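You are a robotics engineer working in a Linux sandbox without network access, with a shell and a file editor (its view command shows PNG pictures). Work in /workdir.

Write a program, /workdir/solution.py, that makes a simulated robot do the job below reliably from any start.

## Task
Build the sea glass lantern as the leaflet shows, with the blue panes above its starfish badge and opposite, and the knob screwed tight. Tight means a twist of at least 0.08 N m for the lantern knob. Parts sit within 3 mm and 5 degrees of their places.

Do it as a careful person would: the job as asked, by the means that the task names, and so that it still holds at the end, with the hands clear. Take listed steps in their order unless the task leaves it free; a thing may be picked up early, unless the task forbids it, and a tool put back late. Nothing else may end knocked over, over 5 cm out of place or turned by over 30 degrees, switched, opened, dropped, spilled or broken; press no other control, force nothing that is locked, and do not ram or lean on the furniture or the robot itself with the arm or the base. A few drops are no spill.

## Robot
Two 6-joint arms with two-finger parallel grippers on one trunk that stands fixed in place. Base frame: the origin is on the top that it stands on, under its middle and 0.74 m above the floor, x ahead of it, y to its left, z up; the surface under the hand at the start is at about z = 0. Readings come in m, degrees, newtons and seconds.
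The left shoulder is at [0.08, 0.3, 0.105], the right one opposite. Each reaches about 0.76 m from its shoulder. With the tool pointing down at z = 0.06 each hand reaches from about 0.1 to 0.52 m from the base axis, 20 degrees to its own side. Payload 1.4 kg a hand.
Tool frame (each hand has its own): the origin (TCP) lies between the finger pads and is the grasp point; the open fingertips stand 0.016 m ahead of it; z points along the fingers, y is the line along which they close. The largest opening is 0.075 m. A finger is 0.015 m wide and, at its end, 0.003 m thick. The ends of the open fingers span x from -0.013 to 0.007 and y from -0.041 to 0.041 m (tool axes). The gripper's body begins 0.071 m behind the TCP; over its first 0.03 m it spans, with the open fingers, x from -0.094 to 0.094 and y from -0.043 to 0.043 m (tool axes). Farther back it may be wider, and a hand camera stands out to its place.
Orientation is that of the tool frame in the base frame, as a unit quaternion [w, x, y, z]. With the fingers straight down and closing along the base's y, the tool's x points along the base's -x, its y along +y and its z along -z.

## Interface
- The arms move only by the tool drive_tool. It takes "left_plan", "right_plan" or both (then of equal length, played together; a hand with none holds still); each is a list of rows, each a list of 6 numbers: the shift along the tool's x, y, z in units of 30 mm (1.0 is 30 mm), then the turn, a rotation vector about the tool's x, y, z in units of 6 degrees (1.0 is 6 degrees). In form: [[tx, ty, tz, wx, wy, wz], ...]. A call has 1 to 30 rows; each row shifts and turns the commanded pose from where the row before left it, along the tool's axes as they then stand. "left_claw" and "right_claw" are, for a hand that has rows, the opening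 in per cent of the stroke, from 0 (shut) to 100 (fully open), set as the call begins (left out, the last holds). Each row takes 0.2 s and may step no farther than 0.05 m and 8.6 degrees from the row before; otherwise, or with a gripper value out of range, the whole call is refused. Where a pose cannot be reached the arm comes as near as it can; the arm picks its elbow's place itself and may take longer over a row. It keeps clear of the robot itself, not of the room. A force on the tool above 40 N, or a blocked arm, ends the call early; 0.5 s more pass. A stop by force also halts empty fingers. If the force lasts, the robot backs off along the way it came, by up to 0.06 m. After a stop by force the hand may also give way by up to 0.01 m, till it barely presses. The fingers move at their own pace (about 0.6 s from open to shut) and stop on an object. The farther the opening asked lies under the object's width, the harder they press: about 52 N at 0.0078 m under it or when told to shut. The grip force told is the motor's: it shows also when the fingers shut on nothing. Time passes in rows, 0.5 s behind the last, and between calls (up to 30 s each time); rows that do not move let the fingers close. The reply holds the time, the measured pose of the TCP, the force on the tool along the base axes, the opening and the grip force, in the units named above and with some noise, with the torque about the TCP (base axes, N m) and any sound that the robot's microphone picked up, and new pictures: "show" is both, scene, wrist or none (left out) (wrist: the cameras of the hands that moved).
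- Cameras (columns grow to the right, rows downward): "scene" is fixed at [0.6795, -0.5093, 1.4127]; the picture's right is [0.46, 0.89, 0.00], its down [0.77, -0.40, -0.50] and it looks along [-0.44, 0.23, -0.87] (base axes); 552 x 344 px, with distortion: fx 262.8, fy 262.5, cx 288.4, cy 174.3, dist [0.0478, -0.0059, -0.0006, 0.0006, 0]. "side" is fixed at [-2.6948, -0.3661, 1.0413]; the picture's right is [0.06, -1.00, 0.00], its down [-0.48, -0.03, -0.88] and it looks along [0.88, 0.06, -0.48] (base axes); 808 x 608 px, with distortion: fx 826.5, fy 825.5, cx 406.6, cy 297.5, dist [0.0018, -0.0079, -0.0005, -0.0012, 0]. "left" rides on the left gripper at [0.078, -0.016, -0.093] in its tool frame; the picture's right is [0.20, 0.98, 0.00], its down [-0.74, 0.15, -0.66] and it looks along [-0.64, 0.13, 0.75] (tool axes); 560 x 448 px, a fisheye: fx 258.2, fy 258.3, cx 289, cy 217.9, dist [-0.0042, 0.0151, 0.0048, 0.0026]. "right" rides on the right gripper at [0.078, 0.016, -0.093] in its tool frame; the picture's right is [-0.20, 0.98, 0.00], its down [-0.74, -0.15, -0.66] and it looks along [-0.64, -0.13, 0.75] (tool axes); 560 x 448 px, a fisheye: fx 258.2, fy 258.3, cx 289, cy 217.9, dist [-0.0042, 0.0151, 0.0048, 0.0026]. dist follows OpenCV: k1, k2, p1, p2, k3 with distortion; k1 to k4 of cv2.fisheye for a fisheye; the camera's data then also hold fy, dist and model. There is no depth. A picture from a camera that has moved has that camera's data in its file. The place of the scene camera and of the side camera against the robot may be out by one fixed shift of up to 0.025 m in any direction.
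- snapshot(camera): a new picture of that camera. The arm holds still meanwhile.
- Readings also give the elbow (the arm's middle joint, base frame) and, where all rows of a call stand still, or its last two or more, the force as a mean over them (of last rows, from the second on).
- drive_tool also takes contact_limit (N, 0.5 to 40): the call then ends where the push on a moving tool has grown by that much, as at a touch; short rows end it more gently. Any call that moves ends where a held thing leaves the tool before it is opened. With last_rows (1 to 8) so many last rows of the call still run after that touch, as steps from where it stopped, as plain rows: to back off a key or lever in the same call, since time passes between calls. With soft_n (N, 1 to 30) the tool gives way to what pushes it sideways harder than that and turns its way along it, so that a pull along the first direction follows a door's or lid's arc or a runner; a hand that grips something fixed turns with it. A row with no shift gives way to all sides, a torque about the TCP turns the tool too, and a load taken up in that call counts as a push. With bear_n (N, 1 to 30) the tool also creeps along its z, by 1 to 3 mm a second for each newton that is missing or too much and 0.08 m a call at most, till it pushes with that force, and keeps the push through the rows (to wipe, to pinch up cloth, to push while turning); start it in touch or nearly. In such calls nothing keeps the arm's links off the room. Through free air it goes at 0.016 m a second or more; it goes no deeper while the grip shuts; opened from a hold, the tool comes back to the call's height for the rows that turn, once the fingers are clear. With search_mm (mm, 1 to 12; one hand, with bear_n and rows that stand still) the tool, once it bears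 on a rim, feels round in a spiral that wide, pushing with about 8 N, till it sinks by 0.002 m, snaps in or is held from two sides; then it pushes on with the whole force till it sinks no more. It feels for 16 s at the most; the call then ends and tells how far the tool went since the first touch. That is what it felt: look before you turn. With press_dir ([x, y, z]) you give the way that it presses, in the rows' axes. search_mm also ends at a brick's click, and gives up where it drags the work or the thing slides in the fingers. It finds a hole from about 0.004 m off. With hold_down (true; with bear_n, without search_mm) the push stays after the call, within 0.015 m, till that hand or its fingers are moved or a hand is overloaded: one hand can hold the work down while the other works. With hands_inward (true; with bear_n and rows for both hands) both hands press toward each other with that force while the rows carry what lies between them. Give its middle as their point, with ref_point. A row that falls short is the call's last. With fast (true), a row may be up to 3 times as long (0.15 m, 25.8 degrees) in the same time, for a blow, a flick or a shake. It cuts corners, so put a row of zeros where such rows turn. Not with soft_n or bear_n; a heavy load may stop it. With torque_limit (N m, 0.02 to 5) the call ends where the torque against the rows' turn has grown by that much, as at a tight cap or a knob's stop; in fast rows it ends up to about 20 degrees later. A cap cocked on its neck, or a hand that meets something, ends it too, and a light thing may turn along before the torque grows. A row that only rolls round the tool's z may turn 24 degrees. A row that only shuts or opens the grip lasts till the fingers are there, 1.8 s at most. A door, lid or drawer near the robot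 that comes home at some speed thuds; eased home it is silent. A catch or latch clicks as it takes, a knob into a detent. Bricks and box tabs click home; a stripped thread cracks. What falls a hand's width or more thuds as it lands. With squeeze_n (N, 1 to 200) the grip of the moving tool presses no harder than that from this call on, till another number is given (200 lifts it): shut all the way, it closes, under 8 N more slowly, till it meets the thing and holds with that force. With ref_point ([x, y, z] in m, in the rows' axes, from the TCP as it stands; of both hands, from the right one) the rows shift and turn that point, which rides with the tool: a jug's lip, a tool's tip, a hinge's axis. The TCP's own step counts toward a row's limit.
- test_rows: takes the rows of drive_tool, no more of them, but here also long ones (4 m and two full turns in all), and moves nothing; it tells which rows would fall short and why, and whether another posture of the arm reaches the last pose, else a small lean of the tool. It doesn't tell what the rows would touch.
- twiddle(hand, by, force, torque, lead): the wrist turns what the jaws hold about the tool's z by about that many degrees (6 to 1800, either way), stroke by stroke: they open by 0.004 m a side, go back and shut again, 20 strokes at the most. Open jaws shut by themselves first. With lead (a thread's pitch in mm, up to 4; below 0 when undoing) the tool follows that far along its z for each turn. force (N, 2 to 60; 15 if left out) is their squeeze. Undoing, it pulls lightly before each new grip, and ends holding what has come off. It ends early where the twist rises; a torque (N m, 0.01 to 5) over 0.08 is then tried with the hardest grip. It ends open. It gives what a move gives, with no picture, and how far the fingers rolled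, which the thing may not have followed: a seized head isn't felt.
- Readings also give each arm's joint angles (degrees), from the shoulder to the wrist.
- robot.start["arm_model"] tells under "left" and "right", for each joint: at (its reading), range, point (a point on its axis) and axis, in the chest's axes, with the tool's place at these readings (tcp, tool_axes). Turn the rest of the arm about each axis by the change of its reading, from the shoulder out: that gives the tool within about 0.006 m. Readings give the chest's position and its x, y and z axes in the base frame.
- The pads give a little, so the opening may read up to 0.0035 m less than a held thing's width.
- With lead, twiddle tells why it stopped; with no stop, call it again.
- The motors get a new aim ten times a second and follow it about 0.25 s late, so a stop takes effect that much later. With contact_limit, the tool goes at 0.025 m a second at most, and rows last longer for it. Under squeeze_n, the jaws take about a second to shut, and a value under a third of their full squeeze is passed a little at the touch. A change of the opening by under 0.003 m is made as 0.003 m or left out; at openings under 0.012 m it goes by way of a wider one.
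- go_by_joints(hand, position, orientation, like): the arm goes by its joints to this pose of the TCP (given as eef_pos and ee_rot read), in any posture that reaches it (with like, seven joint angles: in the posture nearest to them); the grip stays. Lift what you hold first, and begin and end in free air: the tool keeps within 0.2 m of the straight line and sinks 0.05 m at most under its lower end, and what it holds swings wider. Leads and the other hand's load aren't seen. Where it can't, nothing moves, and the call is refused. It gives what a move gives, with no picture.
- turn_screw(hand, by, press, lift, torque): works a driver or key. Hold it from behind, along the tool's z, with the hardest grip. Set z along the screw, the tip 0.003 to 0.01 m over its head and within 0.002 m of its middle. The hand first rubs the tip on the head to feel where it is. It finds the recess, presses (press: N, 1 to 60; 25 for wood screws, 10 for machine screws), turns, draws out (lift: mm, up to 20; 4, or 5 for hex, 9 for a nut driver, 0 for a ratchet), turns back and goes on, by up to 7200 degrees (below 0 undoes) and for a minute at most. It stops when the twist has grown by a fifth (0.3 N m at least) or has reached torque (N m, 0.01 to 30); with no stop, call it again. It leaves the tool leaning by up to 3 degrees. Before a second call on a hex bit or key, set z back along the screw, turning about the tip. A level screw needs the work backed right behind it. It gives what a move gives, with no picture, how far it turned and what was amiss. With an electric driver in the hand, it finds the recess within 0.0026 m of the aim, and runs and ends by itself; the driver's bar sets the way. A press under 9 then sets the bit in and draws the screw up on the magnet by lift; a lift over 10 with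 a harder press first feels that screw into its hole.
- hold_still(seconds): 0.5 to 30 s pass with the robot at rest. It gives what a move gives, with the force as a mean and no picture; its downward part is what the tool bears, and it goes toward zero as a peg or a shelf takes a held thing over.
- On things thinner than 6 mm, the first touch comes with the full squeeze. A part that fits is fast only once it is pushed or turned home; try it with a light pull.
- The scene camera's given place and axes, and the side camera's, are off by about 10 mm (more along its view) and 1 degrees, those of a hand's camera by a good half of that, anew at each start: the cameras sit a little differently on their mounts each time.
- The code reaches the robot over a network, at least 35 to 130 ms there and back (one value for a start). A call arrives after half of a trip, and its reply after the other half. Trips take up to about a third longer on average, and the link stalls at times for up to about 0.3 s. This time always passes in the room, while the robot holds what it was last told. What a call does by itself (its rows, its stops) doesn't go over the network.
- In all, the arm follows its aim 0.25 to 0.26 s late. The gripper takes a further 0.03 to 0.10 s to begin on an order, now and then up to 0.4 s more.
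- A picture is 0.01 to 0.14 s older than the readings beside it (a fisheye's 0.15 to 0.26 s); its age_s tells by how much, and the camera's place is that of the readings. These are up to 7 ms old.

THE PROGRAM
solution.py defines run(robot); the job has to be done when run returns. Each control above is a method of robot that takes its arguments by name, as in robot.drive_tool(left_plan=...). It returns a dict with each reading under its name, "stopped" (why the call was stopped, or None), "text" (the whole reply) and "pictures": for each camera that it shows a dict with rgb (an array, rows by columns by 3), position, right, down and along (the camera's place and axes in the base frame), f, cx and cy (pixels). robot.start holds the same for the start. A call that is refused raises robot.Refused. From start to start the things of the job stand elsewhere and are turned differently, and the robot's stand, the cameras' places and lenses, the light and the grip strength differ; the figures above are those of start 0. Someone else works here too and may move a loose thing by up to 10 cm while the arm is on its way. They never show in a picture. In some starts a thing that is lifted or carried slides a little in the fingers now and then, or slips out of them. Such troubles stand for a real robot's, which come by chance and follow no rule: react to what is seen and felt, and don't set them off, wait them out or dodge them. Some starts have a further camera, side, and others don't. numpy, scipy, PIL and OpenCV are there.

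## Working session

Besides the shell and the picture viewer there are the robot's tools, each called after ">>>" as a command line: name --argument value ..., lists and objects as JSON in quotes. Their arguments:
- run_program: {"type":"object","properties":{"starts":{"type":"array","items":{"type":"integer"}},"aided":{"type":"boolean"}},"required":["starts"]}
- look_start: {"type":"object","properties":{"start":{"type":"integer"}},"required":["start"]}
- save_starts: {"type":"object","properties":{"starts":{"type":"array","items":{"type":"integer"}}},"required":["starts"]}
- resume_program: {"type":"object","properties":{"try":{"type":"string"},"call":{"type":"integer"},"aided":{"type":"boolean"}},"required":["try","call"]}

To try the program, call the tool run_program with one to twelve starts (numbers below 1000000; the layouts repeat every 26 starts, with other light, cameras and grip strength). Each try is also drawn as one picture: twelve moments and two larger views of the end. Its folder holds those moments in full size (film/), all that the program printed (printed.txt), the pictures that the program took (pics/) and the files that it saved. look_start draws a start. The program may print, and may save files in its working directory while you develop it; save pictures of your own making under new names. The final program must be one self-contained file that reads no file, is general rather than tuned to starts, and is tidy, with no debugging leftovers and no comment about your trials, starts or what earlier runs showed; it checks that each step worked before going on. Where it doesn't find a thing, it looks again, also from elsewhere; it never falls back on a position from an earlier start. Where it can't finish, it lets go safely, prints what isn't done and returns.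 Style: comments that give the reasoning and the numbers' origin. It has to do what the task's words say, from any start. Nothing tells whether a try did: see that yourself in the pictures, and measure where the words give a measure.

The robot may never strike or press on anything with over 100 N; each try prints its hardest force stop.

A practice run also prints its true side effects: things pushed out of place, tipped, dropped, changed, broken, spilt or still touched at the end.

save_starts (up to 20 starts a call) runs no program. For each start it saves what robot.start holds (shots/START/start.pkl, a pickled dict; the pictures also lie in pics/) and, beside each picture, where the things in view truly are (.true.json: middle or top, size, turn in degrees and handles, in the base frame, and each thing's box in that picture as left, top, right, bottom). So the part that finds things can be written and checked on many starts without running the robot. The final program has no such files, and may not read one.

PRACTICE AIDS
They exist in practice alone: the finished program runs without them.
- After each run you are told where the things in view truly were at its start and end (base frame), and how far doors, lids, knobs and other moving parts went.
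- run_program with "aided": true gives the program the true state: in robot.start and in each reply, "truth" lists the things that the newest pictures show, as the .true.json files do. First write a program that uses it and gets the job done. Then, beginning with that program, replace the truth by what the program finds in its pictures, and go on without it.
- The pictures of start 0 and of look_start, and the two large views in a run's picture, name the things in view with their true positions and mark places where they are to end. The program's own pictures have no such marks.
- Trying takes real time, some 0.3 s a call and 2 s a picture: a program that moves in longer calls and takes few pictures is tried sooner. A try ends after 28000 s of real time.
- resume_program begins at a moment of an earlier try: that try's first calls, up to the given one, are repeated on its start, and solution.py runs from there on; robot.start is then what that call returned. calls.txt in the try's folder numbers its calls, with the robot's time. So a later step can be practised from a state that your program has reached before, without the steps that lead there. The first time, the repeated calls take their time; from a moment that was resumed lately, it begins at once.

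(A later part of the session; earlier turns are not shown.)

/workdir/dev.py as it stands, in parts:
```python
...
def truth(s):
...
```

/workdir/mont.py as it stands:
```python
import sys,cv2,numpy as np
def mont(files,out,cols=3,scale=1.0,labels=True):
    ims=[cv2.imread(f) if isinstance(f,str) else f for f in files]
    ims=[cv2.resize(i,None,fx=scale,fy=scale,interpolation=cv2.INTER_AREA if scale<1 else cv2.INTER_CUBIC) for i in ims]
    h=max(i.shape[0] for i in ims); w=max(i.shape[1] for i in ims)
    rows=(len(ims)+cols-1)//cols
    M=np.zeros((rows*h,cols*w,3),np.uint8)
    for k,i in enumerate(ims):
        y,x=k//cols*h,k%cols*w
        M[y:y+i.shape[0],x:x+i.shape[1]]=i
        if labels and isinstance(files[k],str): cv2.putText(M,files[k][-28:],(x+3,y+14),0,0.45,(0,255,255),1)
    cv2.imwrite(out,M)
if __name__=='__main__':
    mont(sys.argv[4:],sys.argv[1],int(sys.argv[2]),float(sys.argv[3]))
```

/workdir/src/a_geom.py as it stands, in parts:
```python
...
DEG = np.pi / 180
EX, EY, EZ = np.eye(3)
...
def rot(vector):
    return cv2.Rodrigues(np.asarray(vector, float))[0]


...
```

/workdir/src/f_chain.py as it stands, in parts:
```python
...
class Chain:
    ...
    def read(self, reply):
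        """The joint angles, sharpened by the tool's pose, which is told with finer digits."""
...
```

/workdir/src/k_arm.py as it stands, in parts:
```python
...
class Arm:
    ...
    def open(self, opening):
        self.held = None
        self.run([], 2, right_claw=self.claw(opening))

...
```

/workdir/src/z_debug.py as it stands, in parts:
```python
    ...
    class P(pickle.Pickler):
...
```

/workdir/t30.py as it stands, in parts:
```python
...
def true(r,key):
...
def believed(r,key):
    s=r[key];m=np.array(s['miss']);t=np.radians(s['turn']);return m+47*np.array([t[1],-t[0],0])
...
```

View /workdir/v/m.png

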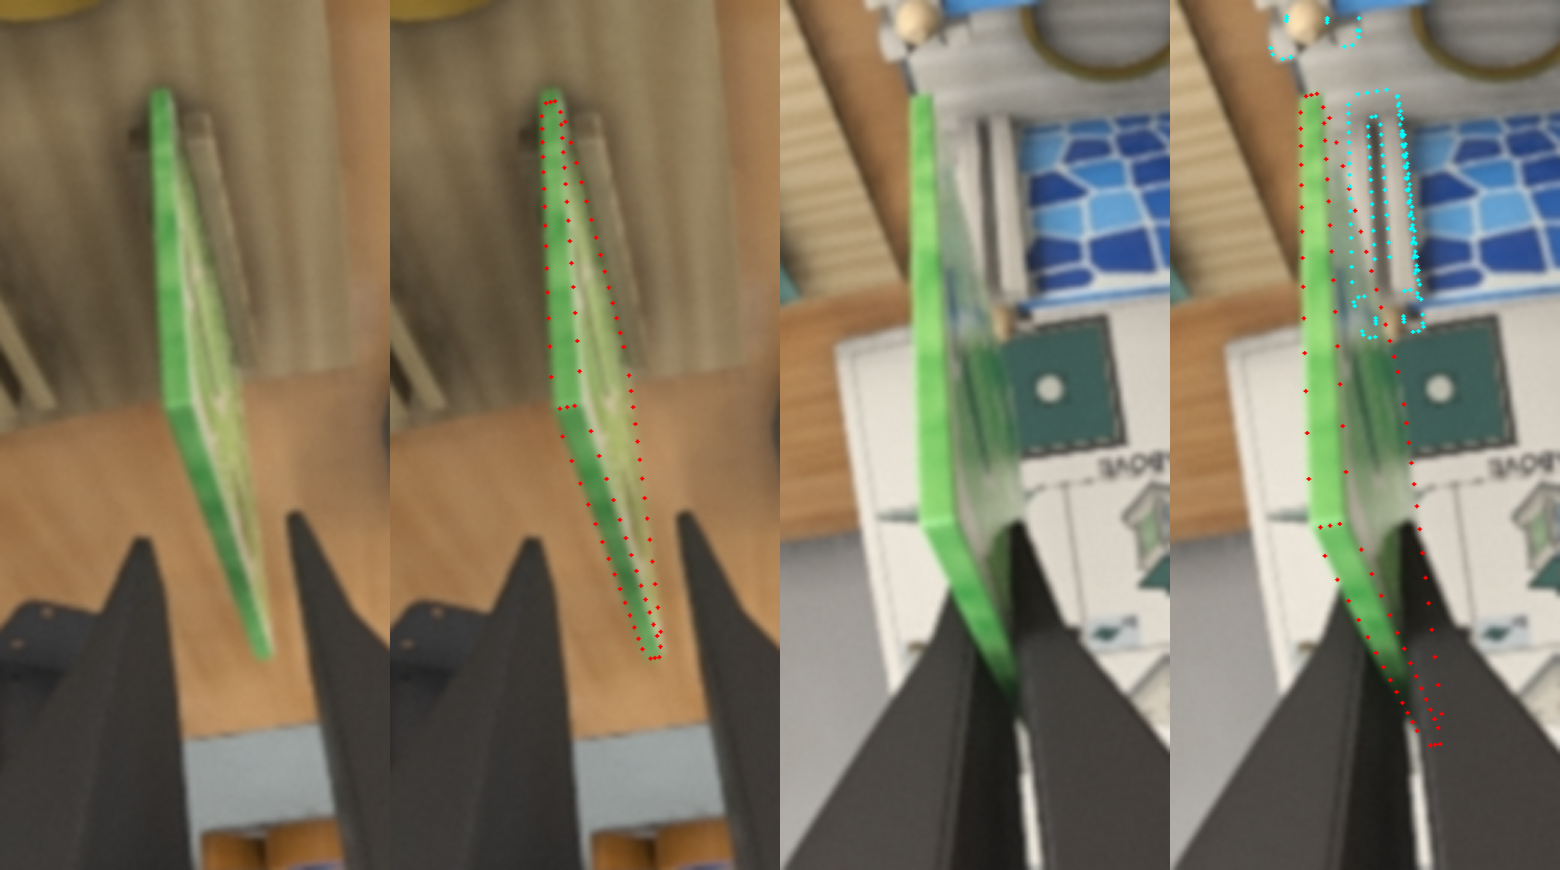

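```bash
cd /workdir
cat > t33.py <<'EOF'
from t30 import *
for st,k,cs in(('140',0,(13,14,15,16,17)),('141',0,(5,6,7,16,17)),('15',0,(0,1,2)),('15',1,(14,15))):
    for r in R:
        if r['start']==st and r['k']==k and r['cycle'] in cs:
            print(st,k,r['cycle'],' '.join('%s T%s B%s %.0f'%(key,true(r,key)[[1,2,3]].round(0).astype(int),believed(r,key)[1:].round(0).astype(int),r[key]['turn'][0]) for key in('in','45','end','out') if true(r,key) is not None))
EOF
python t33.py 26 2>/dev/null; grep "pane held" runs/026_start140/wide.txt runs/026_start141/wide.txt runs/026_start15/wide.txt | grep TAKEN | cut -c15-140; grep -E "TROUBLE|=====|choose|refind" runs/026_start143/log.txt | cut -c1-130 | head -30
```

```text
140 0 13 in T[-1 77  1] B[ 1 75] -2 45 T[-2 47  1] B[ 1 44] -1 end T[-1  3  1] B[2 1] 0 out T[ -4 110   1] B[ -1 108] 0
140 0 14 in T[-3 91  1] B[ 0 88] -2 45 T[-2 49  1] B[ 1 46] -0 end T[-1  4  1] B[2 1] 0 out T[ -4 111   1] B[ -2 109] -0
140 0 15 in T[-1 95  0] B[ 0 92] -1 45 T[ 5 79 21] B[ 6 53] -17 end T[-7 64 31] B[23 36] 7
140 0 16 in T[-23 113  40] B[ 3 74] -4 45 T[-23  91  35] B[ 7 55] 1 end T[-20  66  48] B[19 30] 6
140 0 17 
141 0 5 in T[-3 91  1] B[-1 89] -1 45 T[-1 46  0] B[ 1 44] -0 end T[-1  0  1] B[ 1 -2] -0 out T[  1 109   1] B[  2 107] -0
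141 0 6 out T[ -1 111   4] B[  0 109] 2
141 0 7 in T[-1 76  1] B[ 1 74] -2 45 T[-1 46  1] B[ 0 44] -0 end T[-1  2  1] B[ 1 -1] 0 out T[ -2 111   1] B[  0 108] 0
141 0 16 in T[-2 79  1] B[ 1 75] -1 45 T[-1 48  1] B[ 2 45] -0 end T[-1  3  2] B[2 0] -0 out T[ -1 112   2] B[  2 108] 0
141 0 17 in T[-2 95  1] B[ 0 92] -0 45 T[ 6 79 21] B[28 66] 7 end T[ 5 61 38] B[37 33] 10
15 0 0 in T[ 0 90  1] B[ 1 88] -1 45 T[-1 46  0] B[ 1 45] -0 end T[-1  1  1] B[0 0] -0 out T[ -2 108   0] B[ -1 107] -0
15 0 1 out T[-11 112  13] B[ -9 108] -10
15 0 2 in T[-1 93  4] B[ 2 89] -3 45 T[-2 50  1] B[ 4 49] 1 end T[-1  5  1] B[5 4] 2 out T[ -9 108   2] B[ -8 107] -3
15 1 14 in T[ 10 155 141] B[ 1 88] -1 45 T[ 11 112 142] B[ 2 45] -0 end T[  8  68 143] B[-1  1] -0 out T[ 12 174 143] B[  3 106] -0
15 1 15 in T[ 10 157 141] B[ 0 90] -1 45 T[ 10 112 143] B[18 51] 15 end T[  6  71 128] B[-3  7] -0
140/wide.txt:159 pane held 6 seen 30 match 0.39 0.78 score 22.0 32.4 [-21.7  -0.2   1.9  -0.1  14.4   0.2] TAKEN
140/wide.txt:160 pane held 6 seen 20 match 0.39 0.78 score 14.2 22.9 [-41.6  -0.7  -9.9  -0.4  24.3  -0.2] TAKEN
141/wide.txt:113 pane held 1 seen 31 match 0.77 0.96 score 46.8 60.3 [ 2.8 -0.2 -0.2 -0.1 -1.8  0. ] TAKEN
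141/wide.txt:170 pane held 6 seen 30 match 0.45 0.94 score 25.7 36.1 [-21.2  -0.8  -3.6  -0.5  13.9   0.2] TAKEN
141/wide.txt:177 pane held 6 seen 20 match 0.55 0.70 score 19.5 25.1 [ 2.5 -0.4 10.7 -0.2 -3.2 -0.1] TAKEN
141/wide.txt:187 pane held 6 seen 19 match 0.63 0.72 score 21.8 31.5 [ 4.3 -0.5 -4.2 -0.3 -4.2 -0.3] TAKEN
141/wide.txt:196 pane held 1 seen 31 match 0.45 0.70 score 27.0 41.6 [-3.4  0.1 -5.6 -0.   1.3 -0. ] TAKEN
15/wide.txt:38 pane held 1 seen 23 match 0.85 0.98 score 32.4 43.0 [-4.1 -0.1  0.4  0.   2.7  0.1] TAKEN
15/wide.txt:47 pane held 1 seen 25 match 0.65 0.94 score 25.5 44.3 [ 3.9 -0.3 -0.8 -0.1 -3.6 -0. ] TAKEN
15/wide.txt:66 pane held 1 seen 31 match 0.28 0.83 score 16.6 37.5 [-17.6  -0.4   2.9  -0.2  11.1   0. ] TAKEN
15/wide.txt:70 pane held 1 seen 12 match 0.63 0.85 score 15.2 20.4 [ 0.8 -0.2  3.1 -0.1 -0.7 -0.1] TAKEN
15/wide.txt:73 pane held 1 seen 25 match 0.81 0.92 score 36.9 43.0 [-3.4  0.3 -0.1  0.2  2.  -0.2] TAKEN
15/wide.txt:121 pane held 1 seen 25 match 0.84 0.95 score 39.0 46.4 [-1.  -0.   0.  -0.   0.7 -0.1] TAKEN
15/wide.txt:177 pane held 1 seen 32 match 0.72 0.95 score 41.0 56.8 [ 1.9 -0.4 -3.9 -0.2 -1.   0.1] TAKEN
15/wide.txt:214 pane held 1 seen 31 match 0.44 0.90 score 23.9 48.7 [-7.8  0.1  2.   0.1  5.4  0.1] TAKEN
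15/wide.txt:237 pane held 6 seen 20 match 0.33 0.71 score 13.4 20.3 [24.5 -0.1 -3.1 -0.1 -4.8 -0.1] TAKEN
15/wide.txt:284 pane held 6 seen 19 match 0.37 0.76 score 14.1 20.4 [ 32.1  -0.7   3.4  -0.4 -15.   -0.5] TAKEN
===== post
choose post cost 10.5 tilt 68 height 98 goal 1 [-0.   -0.    1.    0.48 -0.18  0.01]
===== post
choose post cost 13.2 tilt 56 height 111 goal 1 [-0.   -0.    1.    0.41 -0.11  0.01]
===== post
choose post cost 7.4 tilt 46 height 82 goal 1 [-0.   -0.    1.    0.41 -0.25  0.01]
TROUBLE the post does not go in
===== post
choose post cost 5.6 tilt 40 height 73 goal 1 [-0.   -0.    1.    0.33 -0.19  0.01]
===== blue pane
TROUBLE the hand finds no way to take the blue pane to its place
refind pane board moved 4.6 tilt 1
refind blue pane moved 2.2 tilt 1
TROUBLE the hand finds no way to take the blue pane to its place
refind blue pane moved 7.9 tilt 2
TROUBLE the hand finds no way to take the blue pane to its place
refind blue pane moved 4.7 tilt 1
TROUBLE the hand finds no way to take the blue pane to its place
refind blue pane moved 5.9 tilt 1
TROUBLE the hand finds no way to take the blue pane to its place
refind blue pane moved 3.8 tilt 2
TROUBLE the hand finds no way to take the blue pane to its place
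refind blue pane moved 4.8 tilt 1
TROUBLE the hand finds no way to take the blue pane to its place
refind blue pane moved 6.3 tilt 7
TROUBLE the hand finds no way to take the blue pane to its place
```

```bash
cd /workdir; sed -n 1,175p src/b_shape.py | grep -v "^$" | sed -n 3,160p
```

```text
# ----------------------------------------------------------------------------------------------
CORNERS = ((1, 1), (-1, 1), (-1, -1), (1, -1))
class Shape:
    """Built from measures in mm, kept in m. `dark` is the side of an edge known to be darker."""
    def __init__(self, paint="pale", period=90, tilts=(0,), rough=1):
        self.paint = paint              # the colour of the solids added next
        self.period = period            # the turn about z after which it looks the same; 0: round
        self.tilts = tilts              # the turns about x at which it can rest on a table
        self.rough = rough              # how much less exact than usual its measures are
        self.solids = []                # (convex hull, colour)
        self.mantles = []               # round walls, whose outline depends on the view
        self.points, self.tangents, self.dark = (np.zeros((0, 3)) for _ in range(3))
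        self.line = np.zeros(0, int)    # which edge each point belongs to
        self.lines = 0
        self.blunt = []                 # the edges that show only where they bound the shape
    def solid(self, corners):
        self.solids.append((ConvexHull(np.array(corners, float) * MM), self.paint))
    def block(self, x, y, z):
        self.solid([(a, b, c) for a in x for b in y for c in z])
    def drum(self, *rims):
        """A convex round solid through rims given as (radius, z)."""
        a = np.arange(16) * np.pi / 8
        self.solid([(r * np.cos(t), r * np.sin(t), z) for r, z in rims for t in a])
    def tube(self, inner, outer, z):
        for k in range(8):
            a = (k + np.array([0, 0.5, 1])) * np.pi / 4
            wall = [(outer, t) for t in a] + [(inner / np.cos(np.pi / 8), t) for t in a[::2]]
            self.solid([(r * np.cos(t), r * np.sin(t), h) for r, t in wall for h in z])
    def _add(self, points, tangents, dark):
        self.points = np.vstack([self.points, points * MM])
        self.tangents = np.vstack([self.tangents, np.broadcast_to(unit(tangents), points.shape)])
        self.dark = np.vstack([self.dark, np.broadcast_to(dark, points.shape)])
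        self.line = np.r_[self.line, np.full(len(points), self.lines)]
        self.lines += 1
    def edge(self, a, b, count, dark=(0, 0, 0)):
        a, b = np.array(a, float), np.array(b, float)
        share = (np.arange(count) + 1.0) / (count + 1)
        self._add(a + share[:, None] * (b - a), b - a, np.array(dark, float))
    def square(self, half, z, count, at=(0, 0), dark=0):
        """The four sides of a level square; dark is +1 for darker inside, -1 for outside."""
        for k in range(4):
            out, side = rot(EZ * k * np.pi / 2)[:, :2].T
            middle = np.array([*at, z]) + half * out
            self.edge(middle - half * side, middle + half * side, count, -dark * out)
    def rectangle(self, x, y, z):
        for k in (0, 1):
            self.edge((x[0], y[k], z), (x[1], y[k], z), int(x[1] - x[0]) // 12 + 1)
            self.edge((x[k], y[0], z), (x[k], y[1], z), int(y[1] - y[0]) // 12 + 1)
    def uprights(self, half, z, count):
        for x, y in CORNERS:
            self.edge((x * half, y * half, z[0]), (x * half, y * half, z[1]), count)
    def circle(self, radius, z, count, dark=0):
        for a in np.split(np.arange(count) * 2 * np.pi / count, 4):
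            out = np.c_[np.cos(a), np.sin(a), 0 * a]
            self._add(radius * out + z * EZ, np.cross(EZ, out), -dark * out)
    def shoulder(self, radius, z, count):
        self.circle(radius, z, count)
        self.blunt += range(self.lines - 4, self.lines)
    def mantle(self, low, high, count):
        """The wall between two rims, each (radius, z)."""
        self.mantles.append((np.array(low) * MM, np.array(high) * MM, count))
    def include(self, other, T):
        """Adds another shape's solids and straight edges, at pose T."""
        self.solids += [(ConvexHull(apply(T, hull.points)), paint) for hull, paint in other.solids]
        for k in range(other.lines):
            on = other.line == k
            self._add(apply(T, other.points[on]) / MM, other.tangents[on] @ T[:3, :3].T,
                      other.dark[on] @ T[:3, :3].T)
    def finish(self):
        """Packs the solids' planes into arrays, padded with planes that cut nothing."""
        planes = [np.unique(hull.equations.round(7), axis=0) for hull, _ in self.solids]
        self.normals = np.zeros((len(planes), max(map(len, planes)), 3), np.float32)
        self.offsets = np.ones(self.normals.shape[:2], np.float32)
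        for k, own in enumerate(planes):
            self.normals[k, :len(own)], self.offsets[k, :len(own)] = own[:, :3], -own[:, 3]
        self.corners = np.vstack([hull.points for hull, _ in self.solids])
        self.low, self.high = self.corners.min(0), self.corners.max(0)
        self.middle = (self.low + self.high) / 2
        self.radius = np.linalg.norm(self.corners - self.middle, axis=1).max()
        self.loose = self.radius < 0.1      # a part, not the base, a board or the leaflet
        return self
    @cached_property
    def skin(self):
        """Points strewn evenly over the surface, with their normals and colours."""
        triangles = np.vstack([hull.points[hull.simplices] for hull, _ in self.solids])
        normals = np.vstack([hull.equations[:, :3] for hull, _ in self.solids])
        paints = np.concatenate([[list(COLOURS).index(paint)] * hull.nsimplex
                                 for hull, paint in self.solids])
        sides = triangles[:, 1:] - triangles[:, :1]
        area = np.linalg.norm(np.cross(sides[:, 0], sides[:, 1]), axis=1)
        random = np.random.default_rng(0)
        k = random.choice(len(area), 3000, p=area / area.sum())
        points = (random.dirichlet((1, 1, 1), len(k))[:, None] @ triangles[k])[:, 0]
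        bare = self.distance(points + 0.2 * MM * normals[k]) > 0
        return points[bare], normals[k][bare], paints[k][bare]
    @cached_property
    def cloud(self):
        """Corners and surface points some 6 mm apart, to be tested against other shapes."""
        points = np.vstack([self.corners, self.points, self.skin[0]])
        return points[np.unique(np.floor(points / (6 * MM)), axis=0, return_index=True)[1]]
    def resting(self, yaw, tilt):
        """The pose in which it lies on the plane z = 0, with its middle over the origin."""
        T = spin(yaw) @ spin(tilt, EX)
        return shift(*-apply(T, self.middle)[:2], -apply(T, self.corners)[:, 2].min()) @ T
    def edges(self, eye):
        """Points, tangents, dark sides and edge numbers, with the outlines as seen from eye."""
        parts = [(self.points, self.tangents, self.dark, self.line)]
        for k, ((r0, z0), (r1, z1), count) in enumerate(self.mantles):
            # The line of sight grazes a cone where it lies in the cone's tangent plane.
            reach = (r0 + (r1 - r0) * (eye[2] - z0) / (z1 - z0)) / (np.hypot(*eye[:2]) + 1e-9)
            for side in (0, 1) if abs(reach) < 0.9 else ():
                a = np.arctan2(eye[1], eye[0]) + (2 * side - 1) * np.arccos(reach)
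                out = np.array([np.cos(a), np.sin(a), 0])
                low, high = r0 * out + z0 * EZ, r1 * out + z1 * EZ
                points = low + np.outer((np.arange(count) + 1.0) / (count + 1), high - low)
                parts.append((points, np.tile(unit(high - low), (count, 1)), points * 0,
                              np.full(count, self.lines + 2 * k + side)))
        return [np.concatenate(column) for column in zip(*parts)]
    def shows(self, eye, points, line):
        """Which of its own edge points can be made out from eye."""
        behind = points + np.isin(line, self.blunt)[:, None] * 3 * MM * unit(points - eye)
        return ~self.hides(eye, behind, -0.15 * MM)
    def hides(self, eye, points, grow):
        """Which points lie behind or in the shape, grown by `grow`, as seen from eye."""
        rays = points - eye
        share = np.clip(rays @ (self.middle - eye) / (rays * rays).sum(1), 0, 1)
        miss = np.linalg.norm(eye + share[:, None] * rays - self.middle, axis=1)
        near = np.flatnonzero(miss < self.radius + 2 * abs(grow))
        hidden = np.zeros(len(points), bool)
        if len(near):
            room = (self.offsets + grow - self.normals @ eye).astype(np.float32)[..., None]
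            slope = self.normals @ rays[near].T.astype(np.float32)
            slope[slope == 0] = 1e-12
            cut = room / slope
            enter = np.maximum(np.where(slope < 0, cut, 0).max(1), 0)
            leave = np.minimum(np.where(slope > 0, cut, 1).min(1), 1)
            hidden[near] = (enter < leave).any(0)
        return hidden
    def distance(self, points):
        """A lower bound of each point's distance from the shape; below zero inside."""
        gaps = self.normals @ points.T.astype(np.float32) - self.offsets[..., None]
        return gaps.max(1).min(0)
```

```bash
cd /workdir; grep -v seed runs/026_start143/log.txt | awk '/===== post/{n++} n==3' | grep -E "^ST|TRIAL|TROUBLE|in hand|L[0-9]" | sed -E 's/ (leafl|frame|pane|board|knob|holde|candl|roof) [0-9.]+(\([0-9.]+\))?//g; s/ sd .*//' | cut -c1-90 | head -64 | paste - - | column -t -s$'\t' | cut -c1-190
```

```text
bash: column: command not found
```

```bash
cd /workdir; grep -v seed runs/026_start143/log.txt | awk '/===== post/{n++} n==3' | grep -E "^ST|TRIAL|TROUBLE|in hand|L[0-9]" | sed -E 's/ (leafl|frame|pane|board|knob|holde|candl|roof) [0-9.]+(\([0-9.]+\))?//g; s/ sd .*//; s/ +/ /g; s/post //g' | cut -c1-70 | head -75 | paste - - - ; grep -E "post held|base" runs/026_start143/wide.txt | grep TAKEN
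```

```text
 L21 0.87(3.0) 0.96	 L22 0.90 0.91	 L23 0.93 0.95(3.1)
in hand [-0.15 -0.34 -1.44 -0.17 -0.75 0.09] opening 0.0173	 L24 base 0.88 0.97 0.96 0.93 0.91	ST arrive [ 0.7 1.2 37.9] [ 2.4 -2.4 -0.8]
TRIAL [0. 0.]	 L25 base 0.88 1.00 0.94 0.93 0.76	ST hover [-0.7 1.2 23.9] [ 0.5 -0.6 0. ]
ST nudge 19 [-0.3 -0.7 20.8] [ 0.1 -0.2 -0.3]	ST nudge 19 [ 0.5 -1.5 19.2] [-0.1 0. -0.4]	ST nudge 19 [-1.2 -0.1 18.3] [-0.2 0.2 -0.1]
ST nudge 19 [ 0.2 -0.8 19.4] [-0.1 0.1 -0.2]	ST nudge 15 [-0.8 0.8 17.4] [-0.4 0.5 -0. ]	ST nudge 11 [ 1. 6.2 13.6] [0.2 1. 0.1]
 L26 base 0.85 0.97 0.91 0.95 0.76	ST down -1 [0.9 6.8 6.9] [ 1.5 -0.3 0.5]	TRIAL [0. 0.]
 L27 base 0.48(1.7) 0.97 0.87 0.63(1.1) 0.71	ST hover [ 0.7 -1.6 23. ] [ 0.3 -0.9 -0.4]	ST nudge 19 [-0.5 -0.1 19.2] [-0.2 -0.4 -0.1]
ST nudge 15 [-0.1 0.6 17.4] [-0.4 0.2 -0.2]	ST nudge 11 [ 0.1 8.3 16.4] [0.7 0.8 0.3]	TRIAL [1.25 0. ]
 L28 base 0.51(2.8) 1.00 0.93(12.3) 0.57 0.69	ST hover [ 1.2 -11.1 24.8] [-7.1 -0.6 0.1]	ST nudge 19 [-1.3 -1.2 18.4] [-8.3 0.1 1.7]
ST nudge 19 [ 0.8 -0.9 18.6] [-8.3 0.2 1.4]	ST nudge 19 [ 0.3 0.4 19.4] [-8.2 0.2 1.6]	ST nudge 19 [ 1.6 -0.3 19.3] [-8.2 0.2 1.4]
ST nudge 15 [ 1.8 -0. 18.3] [-8.4 0.4 1.4]	ST nudge 11 [ 1. 7.7 15.9] [-7.5 1.5 1.9]	TRIAL [-1.25 0. ]
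 L29 base 0.57(3.7) 1.00 0.96(6.7) 0.91(1.8) 0.66	ST hover [ 1.5 -2.6 24.5] [-2.6 -0.7 1.2]	ST nudge 19 [-3.3 -0.4 19. ] [-3.2 -0. 2. ]
ST nudge 19 [-2.2 -0.5 17.5] [-3.4 0.3 1.9]	ST nudge 19 [-0.5 1.3 20.7] [-3.1 -0.1 1.9]	ST nudge 19 [-0.8 1.2 20.7] [-3.1 -0.1 2. ]
ST nudge 15 [-1.4 -0.4 16.1] [-3.6 0.4 1.9]	ST nudge 11 [-1.4 2.8 14.8] [-3.3 1.3 1.9]	TRIAL [0. 1.25]
 L30 base 0.90(3.7) 1.00 0.95(1.9) 0.95 0.80	ST hover [-1.9 3.2 23.3] [-0.5 -0.6 0.4]	ST nudge 19 [-0.8 -0.2 18. ] [-1.2 0. -0.1]
ST nudge 19 [ 0.6 1. 20.2] [-1. -0.1 -0.2]	ST nudge 19 [-0.3 1.6 19.8] [-1. -0.1 0. ]	ST nudge 15 [ 1.1 0.7 15.6] [-1.6 0.6 -0.3]
ST nudge 11 [-1. 4.4 13.4] [-1.6 1.2 0.4]	 L31 base 0.85 0.99 0.94 0.87 0.79	ST down -1 [0.6 5.6 7.2] [1.1 0. 0.5]
TRIAL [ 0. -1.25]	 L32 base 0.41(1.7) 1.00 0.94 0.88(4.1)	ST hover [-1.9 -1.7 21. ] [ 0.3 -0.6 -1. ]
ST nudge 19 [-0.5 -1. 19.6] [ 0. -0.2 -1. ]	ST nudge 19 [-0. -1.6 19.7] [ 0. -0.2 -1.2]	ST nudge 15 [-0.2 -0.2 17.3] [-0.2 0.4 -1. ]
ST nudge 11 [ 0.1 2.9 16.4] [ 0.3 1. -0.8]	TROUBLE the does not go in	 L33 base 0.92(7.2) 0.94 0.96 0.79 0.87
 L34 base 0.94 0.75 0.96 0.88 0.97	 L35 base 0.95 1.00 0.98 0.89 0.81	ST arrive [ 0.1 -0.4 38.7] [ 2.2 -2.7 -0. ]
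TRIAL [0. 0.]	 L36 base 0.92 0.99 0.97 0.92 0.89	ST hover [-0.9 -0.2 25.5] [ 1.1 -0.7 -0. ]
ST nudge 19 [-2. -0.2 17.2] [-0. 0.5 0.1]	ST nudge 19 [ 1.8 0.4 20.8] [ 0.3 0.1 -0.3]	ST nudge 19 [-1.5 -0.8 18.1] [ 0. 0.4 -0.1]
ST nudge 19 [ 0. -0.8 18.1] [ 0. 0.4 -0.2]	ST nudge 15 [-0.5 1.3 16.7] [-0.3 0.8 0.1]	ST nudge 11 [-0.2 3.4 14.6] [-0.2 1.4 0.2]
TRIAL [0. 0.]	 L37 base 0.91 1.00 0.97 0.94 0.81	ST hover [ 1.6 -0.6 24.8] [ 0.8 -1. -0.3]
28 post held 1 seen 51 match 0.68 0.93 score 69.0 91.4 [-12.2   0.3   0.9   0.2   8.4  -0. ] TAKEN
29 post held 1 seen 47 match 0.89 0.96 score 81.2 92.5 [-4.9  0.2  0.1  0.   3.1 -0.1] TAKEN
33 base free 1 seen 104 match 0.68 0.92 score 135.3 205.3 [-0.  -4.6 -0.  -0.   0.   0.1] TAKEN
```

```bash
cd /workdir; cat > t34.py <<'EOF'
"""t34.py NNN..: trials per part, and lateral miss after the entry nudges"""
import re,glob,sys,collections,numpy as np
np.set_printoptions(precision=1,suppress=True,linewidth=200)
C=collections.defaultdict(list);L=collections.defaultdict(list)
for d in sorted(sum([glob.glob('runs/%03d_*'%int(a)) for a in sys.argv[1:]],[])):
    txt=open(d+'/log.txt').read().split('CYCLE')[0]
    for part in txt.split('===== ')[1:]:
        name=part.split('\n')[0];T=part.split('TRIAL')[1:];C[name].append(len(T))
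        for k,t in enumerate(T):
            N=re.findall(r'ST nudge (-?\d+) \[(.*?)\]',t)
            if N and 'ST down' in t:
                v=np.array(N[-1][1].split(),float);L[name,'ST left' in t].append((np.hypot(*v[:2]),v[2]-int(N[-1][0])))
for n,c in C.items(): print(n,sorted(collections.Counter(c).items()))
for k,v in sorted(L.items()):
    v=np.array(v);print(k,len(v),'lat',np.sort(v[:,0])[-7:],'z',np.sort(v[:,1])[-7:])
EOF
python t34.py 24 25 26
```

```text
candle holder [(1, 22)]
candle [(0, 1), (1, 16), (2, 3), (3, 1), (15, 1)]
post [(0, 1), (1, 95), (2, 20), (3, 2), (4, 1), (6, 1), (8, 1)]
blue pane [(0, 1), (1, 54), (2, 1), (3, 1), (4, 1)]
green pane [(1, 33), (2, 2), (6, 1)]
top frame [(1, 15), (11, 1), (55, 2)]
roof [(1, 16)]
knob [(1, 10), (2, 2), (3, 4)]
('blue pane', True) 58 lat [1.8 2.1 2.2 2.2 2.9 3.1 3.1] z [1.1 1.1 1.2 1.4 1.5 2.1 2.5]
('candle', False) 3 lat [0.7 1.3 2. ] z [0.5 1.6 2.5]
('candle', True) 24 lat [0.8 0.9 0.9 1.  1.1 1.1 1.7] z [0.1 0.1 0.2 0.2 0.5 0.6 0.9]
('candle holder', True) 22 lat [0.7 0.7 0.8 1.  1.1 1.6 1.6] z [0.6 1.  1.1 1.2 1.3 1.5 1.7]
('green pane', False) 1 lat [1.1] z [-0.2]
('green pane', True) 37 lat [1.1 1.1 1.1 1.3 1.8 1.9 2. ] z [0.7 1.  1.  1.  1.3 1.5 1.6]
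('knob', True) 2 lat [0.4 1.9] z [-1.2 -0.5]
('post', False) 4 lat [1.9 2.4 4.5 6.3] z [0.  2.  2.4 2.6]
('post', True) 121 lat [2.8 2.9 3.  3.2 3.4 3.6 3.6] z [2.9 3.  3.1 3.3 3.3 3.4 3.4]
('roof', True) 16 lat [1.  1.  1.  1.1 1.3 1.4 2. ] z [0.2 0.3 0.3 0.4 0.5 0.6 0.7]
('top frame', True) 18 lat [0.8 0.9 1.1 1.2 1.3 1.3 1.4] z [0.6 0.6 0.7 0.8 0.9 1.2 1.5]
```

```bash
cd /workdir; cat t5.py; sed -n '/^class Tool/,$p' src/f_chain.py; python - <<'EOF'
from dev import *
for s in range(26):
    th=truth(s);P=max([t for t in th if t['name']=='lantern post'],key=lambda t:t['centre'][1]);R=[t for t in th if t['name']=='lantern roof']
    dy=.07*(s in(4,22));c=np.array(P['centre']);print(s,'%.0f'%(1e3*np.hypot(c[0]-.06,c[1]+.3)),P['yaw'],((np.array(R[0]['centre'])-c)[:2]@rot(EZ*P['yaw']*DEG)[:2,:2]*1e3).round(0) if R else '',end=' | ')
EOF
```

```text
"""offline: plans the whole job on true layouts"""
from feas import *
class K: pass
def setup(s):
    w,pl=tworld(s)
    j=Job.__new__(Job);j.world=w;j.planner=pl;j.kit=k=K();j.random=np.random.default_rng(0)
    j.arm=K();j.arm.planner=pl;j.mover=Mover(w,j.arm)
    by=lambda n:[t for t in w.things if t.name.endswith(n)]
    k.base=by('base')[0];k.holder=by('holder')[0];k.candle=by('candle')[0];k.frame=by('frame')[0];k.roof=by('roof')[0];k.knob=by('knob')[0];k.posts=by('post');k.panes=by('pane')
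    k.racks={'post':by('post board')[0],'pane':by('pane board')[0]}
    w.floors=[(k.base,(.068,.068),.032)]+[(b,(.13,.12),.008) for b in k.racks.values()]
    return j
def do(j,thing,h,seat,q0):
    w,pl=j.world,j.planner
    for leg in range(4):
        t0=time.time()
        nv=len(pl.vantages(thing,.04))
        hold,goal=j.choose(thing,h,seat,0);t1=time.time()
        wa,qa,rb=j.mover.aside(thing.pose()@hold,h.open);ra=len(wa)*.0075
        r=pl.path(q0,qa,h.open,None,.01)
        qb=pl.solve((shift(z=h.lift)@thing.pose()@hold)[None])[0][0]
        thing.parent=w.hand;thing.local=inv(hold)
        cost,let=rate_seat(pl,thing,goal,h,hold[None]);goal.local=goal.local@turns_of(thing.shape)[cost.argmin()]
        qc=j.mover.over(thing,goal,(0,0),.02);up=(pl.tool.pose_at(qc)@inv(hold))[2,3]-goal.pose()[2,3]-goal.clear
        r2=pl.path(qb,qc,h.width,(thing.shape,inv(hold)),.01)
        thing.parent=goal.frame;thing.local=goal.local
        _,q0,rc=j.mover.aside(shift(z=let[cost.argmin(),0])@thing.pose()@hold,h.open)
        print('      vant %d,%d paths'%(nv,len(pl.vantages(thing,.04))),r and len(r),r2 and len(r2),'room %.1f %.1f %.1f up %.0f letgo %.0f t %.1f %.1f'%(ra/MM,rb/MM,rc/MM,up/MM,let[cost.argmin(),0]/MM,t1-t0,time.time()-t1),'!!!'*bool(not r or not r2 or rb<0))
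        if goal is seat: return q0
if __name__=='__main__':
  for s in map(int,sys.argv[2:]):
    print('== layout',s)
    j=setup(s);q0=j.world.tool.q
    for thing,h,seat in j.steps():
        try:
            if sys.argv[1]=='all' or any(n in thing.name for n in sys.argv[1].split(',')): q0=do(j,thing,h,seat,q0)
        except Trouble as e: print('  !!!',e)
        thing.parent=seat.frame;thing.local=seat.local
    j.sweep()
class Tool:
    """The tool's true frame. Its unknowns: the twist of the arm's mount; for each joint an offset,
    a scale error and a sag under gravity; and a rest that changes as the joints move (play)."""
    PLAY = np.array([0.1, 0.1, 0.12, 0.15, 0.15, 0.15])     # degrees

    def __init__(self, belief, chain, q):
        self.belief, self.chain, self.q = belief, chain, q
        self.mount, self.faults = np.eye(4), np.zeros(24)
        self.foot = pose(chain.points[0])
        sigma = np.r_[[1.8] * 6, [0.3] * 6, 0, 0.1, 0.12, 0.4, 0.4, 0, self.PLAY]
        self.slot = belief.add(self, block_diag(spread(3, 0.7), np.diag(sigma ** 2)))
        self.known = None

    def nudge(self, step):
        self.mount = self.mount @ self.foot @ from_twist(step[:6]) @ inv(self.foot)
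        self.faults = self.faults + step[6:]
        self.known = None

    def terms(self, q):
        """What each of a joint's four faults is multiplied with: (..., 4, 6)."""
        T, points, axes = self.chain.links(q)
        # Rough masses: 1 kg at the elbow, 0.6 kg at the wrist, 1.1 kg in the hand.
        masses = [(1.0, points[..., 2, :], 2), (0.6, points[..., 3, :], 3),
                  (1.1, apply(T, (-0.044, 0, -0.12)), 6)]
        torque = sum(9.8 * m * np.cross(axes, at[..., None, :] - points)[..., 2] * (np.arange(6) < n)
                     for m, at, n in masses)
        one = np.ones_like(torque)
        return np.stack([one, (q - self.chain.zero) * DEG, -torque, one], -2)

    def bend(self, q):
        """True minus read joint angles."""
        return (self.terms(q) * self.faults.reshape(4, 6)).sum(-2)

    def stand_at(self, q):
        """The joints now read q. The play is forgotten over some 15 degrees of travel."""
        keep = np.exp(-np.abs(q - self.q) / 15 - np.abs(q - self.q).max() / 60)
        play = slice(self.slot.stop - 6, self.slot.stop)
        P = self.belief.cov
        P[play, :] *= keep[:, None]
        P[:, play] *= keep
        P[play, play] += np.diag((1 - keep ** 2) * self.PLAY ** 2)
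        self.faults[-6:] *= keep
        self.q, self.known = q, None

    def pose_at(self, q):
        return self.chain.links(q + self.bend(q), self.mount)[0]

    def pose(self):
        if self.known is None:
            self.known = self.pose_at(self.q)
        return self.known

    def gain(self):
        T, J = self.chain.jacobian(self.q + self.bend(self.q), self.mount)
        J = block_diag(T[:3, :3].T, T[:3, :3].T) @ J
        H = np.zeros((6, len(self.belief.cov)))
        H[:, self.slot] = np.hstack([adjoint(inv(T) @ self.mount @ self.foot)]
                                    + [J * term for term in self.terms(self.q)])
        return H
0 647 -45.0 [-141.  -42.] | 1 647 -45.0 [-141.  -42.] | 2 647 -45.0 [-141.  -42.] | 3 647 -45.0 [-133. -105.] | 4 655 -45.0 [-141.  -42.] | 5 658 -42.0 [-97. -30.] | 6 647 -45.0 [-97. -35.] | 7 649 -43.0 [-141.  -42.] | 8 659 -43.0 [-141.  -42.] | 9 643 -46.0 [-141.  -41.] | 10 647 -45.0 [-141.  -42.] | 11 647 -45.0 [-141.  -42.] | 12 647 -45.0 [-160.  -55.] | 13 645 -41.0 [-141.  -42.] | 14 647 -45.0 [-124.  -23.] | 15 647 -45.0 [-141.  -42.] | 16 647 -45.0 [-141.  -42.] | 17 647 -45.0 [-112.  -38.] | 18 647 -45.0 [-141.  -42.] | 19 647 -45.0 [-154. -115.] | 20 662 -44.0 [-153.  -39.] | 21 650 -38.0 [-140.  -41.] | 22 652 -43.0 [-141.  -41.] | 23 647 -45.0 [-141.  -42.] | 24 651 -44.0 [-105.  -36.] | 25 647 -45.0 [-103.  -31.] | 
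```

```bash
cd /workdir && ls && wc -l src/*.py
```

```text
ba.py
build.py
cal1.pkl
cal1b.pkl
cal1c.pkl
cal3.pkl
cal3b.pkl
col.pkl
crop.py
dev.py
dev0.py
dev1.py
dev2.py
ed.py
exp
feas.py
lz.py
mont.py
old
pics
plot.py
runs
shapefit.py
shapes_dev.py
shots
solution.py
src
start0
sum.py
t.py
t10.py
t11.py
t12.py
t13.py
t14.py
t15.py
t16.py
t17.py
t18.py
t19.py
t2.py
t20.py
t21.py
t22.py
t23.py
t24.py
t25.py
t26.py
t27.py
t28.py
t29.py
t3.py
t30.py
t31.py
t32.py
t33.py
t34.py
t4.py
t5.py
t6.py
t7.py
t8.py
t9.py
tab.py
v
zoom.py
zp.py
    94 src/a_geom.py
   171 src/b_shape.py
    89 src/c_view.py
   188 src/d_parts.py
    90 src/e_belief.py
   130 src/f_chain.py
   112 src/g_fit.py
   175 src/h_search.py
   259 src/i_world.py
   202 src/j_plan.py
   174 src/k_arm.py
   160 src/l_kit.py
   121 src/m_grip.py
   196 src/n_move.py
   336 src/o_job.py
    79 src/z_debug.py
  2576 total
```

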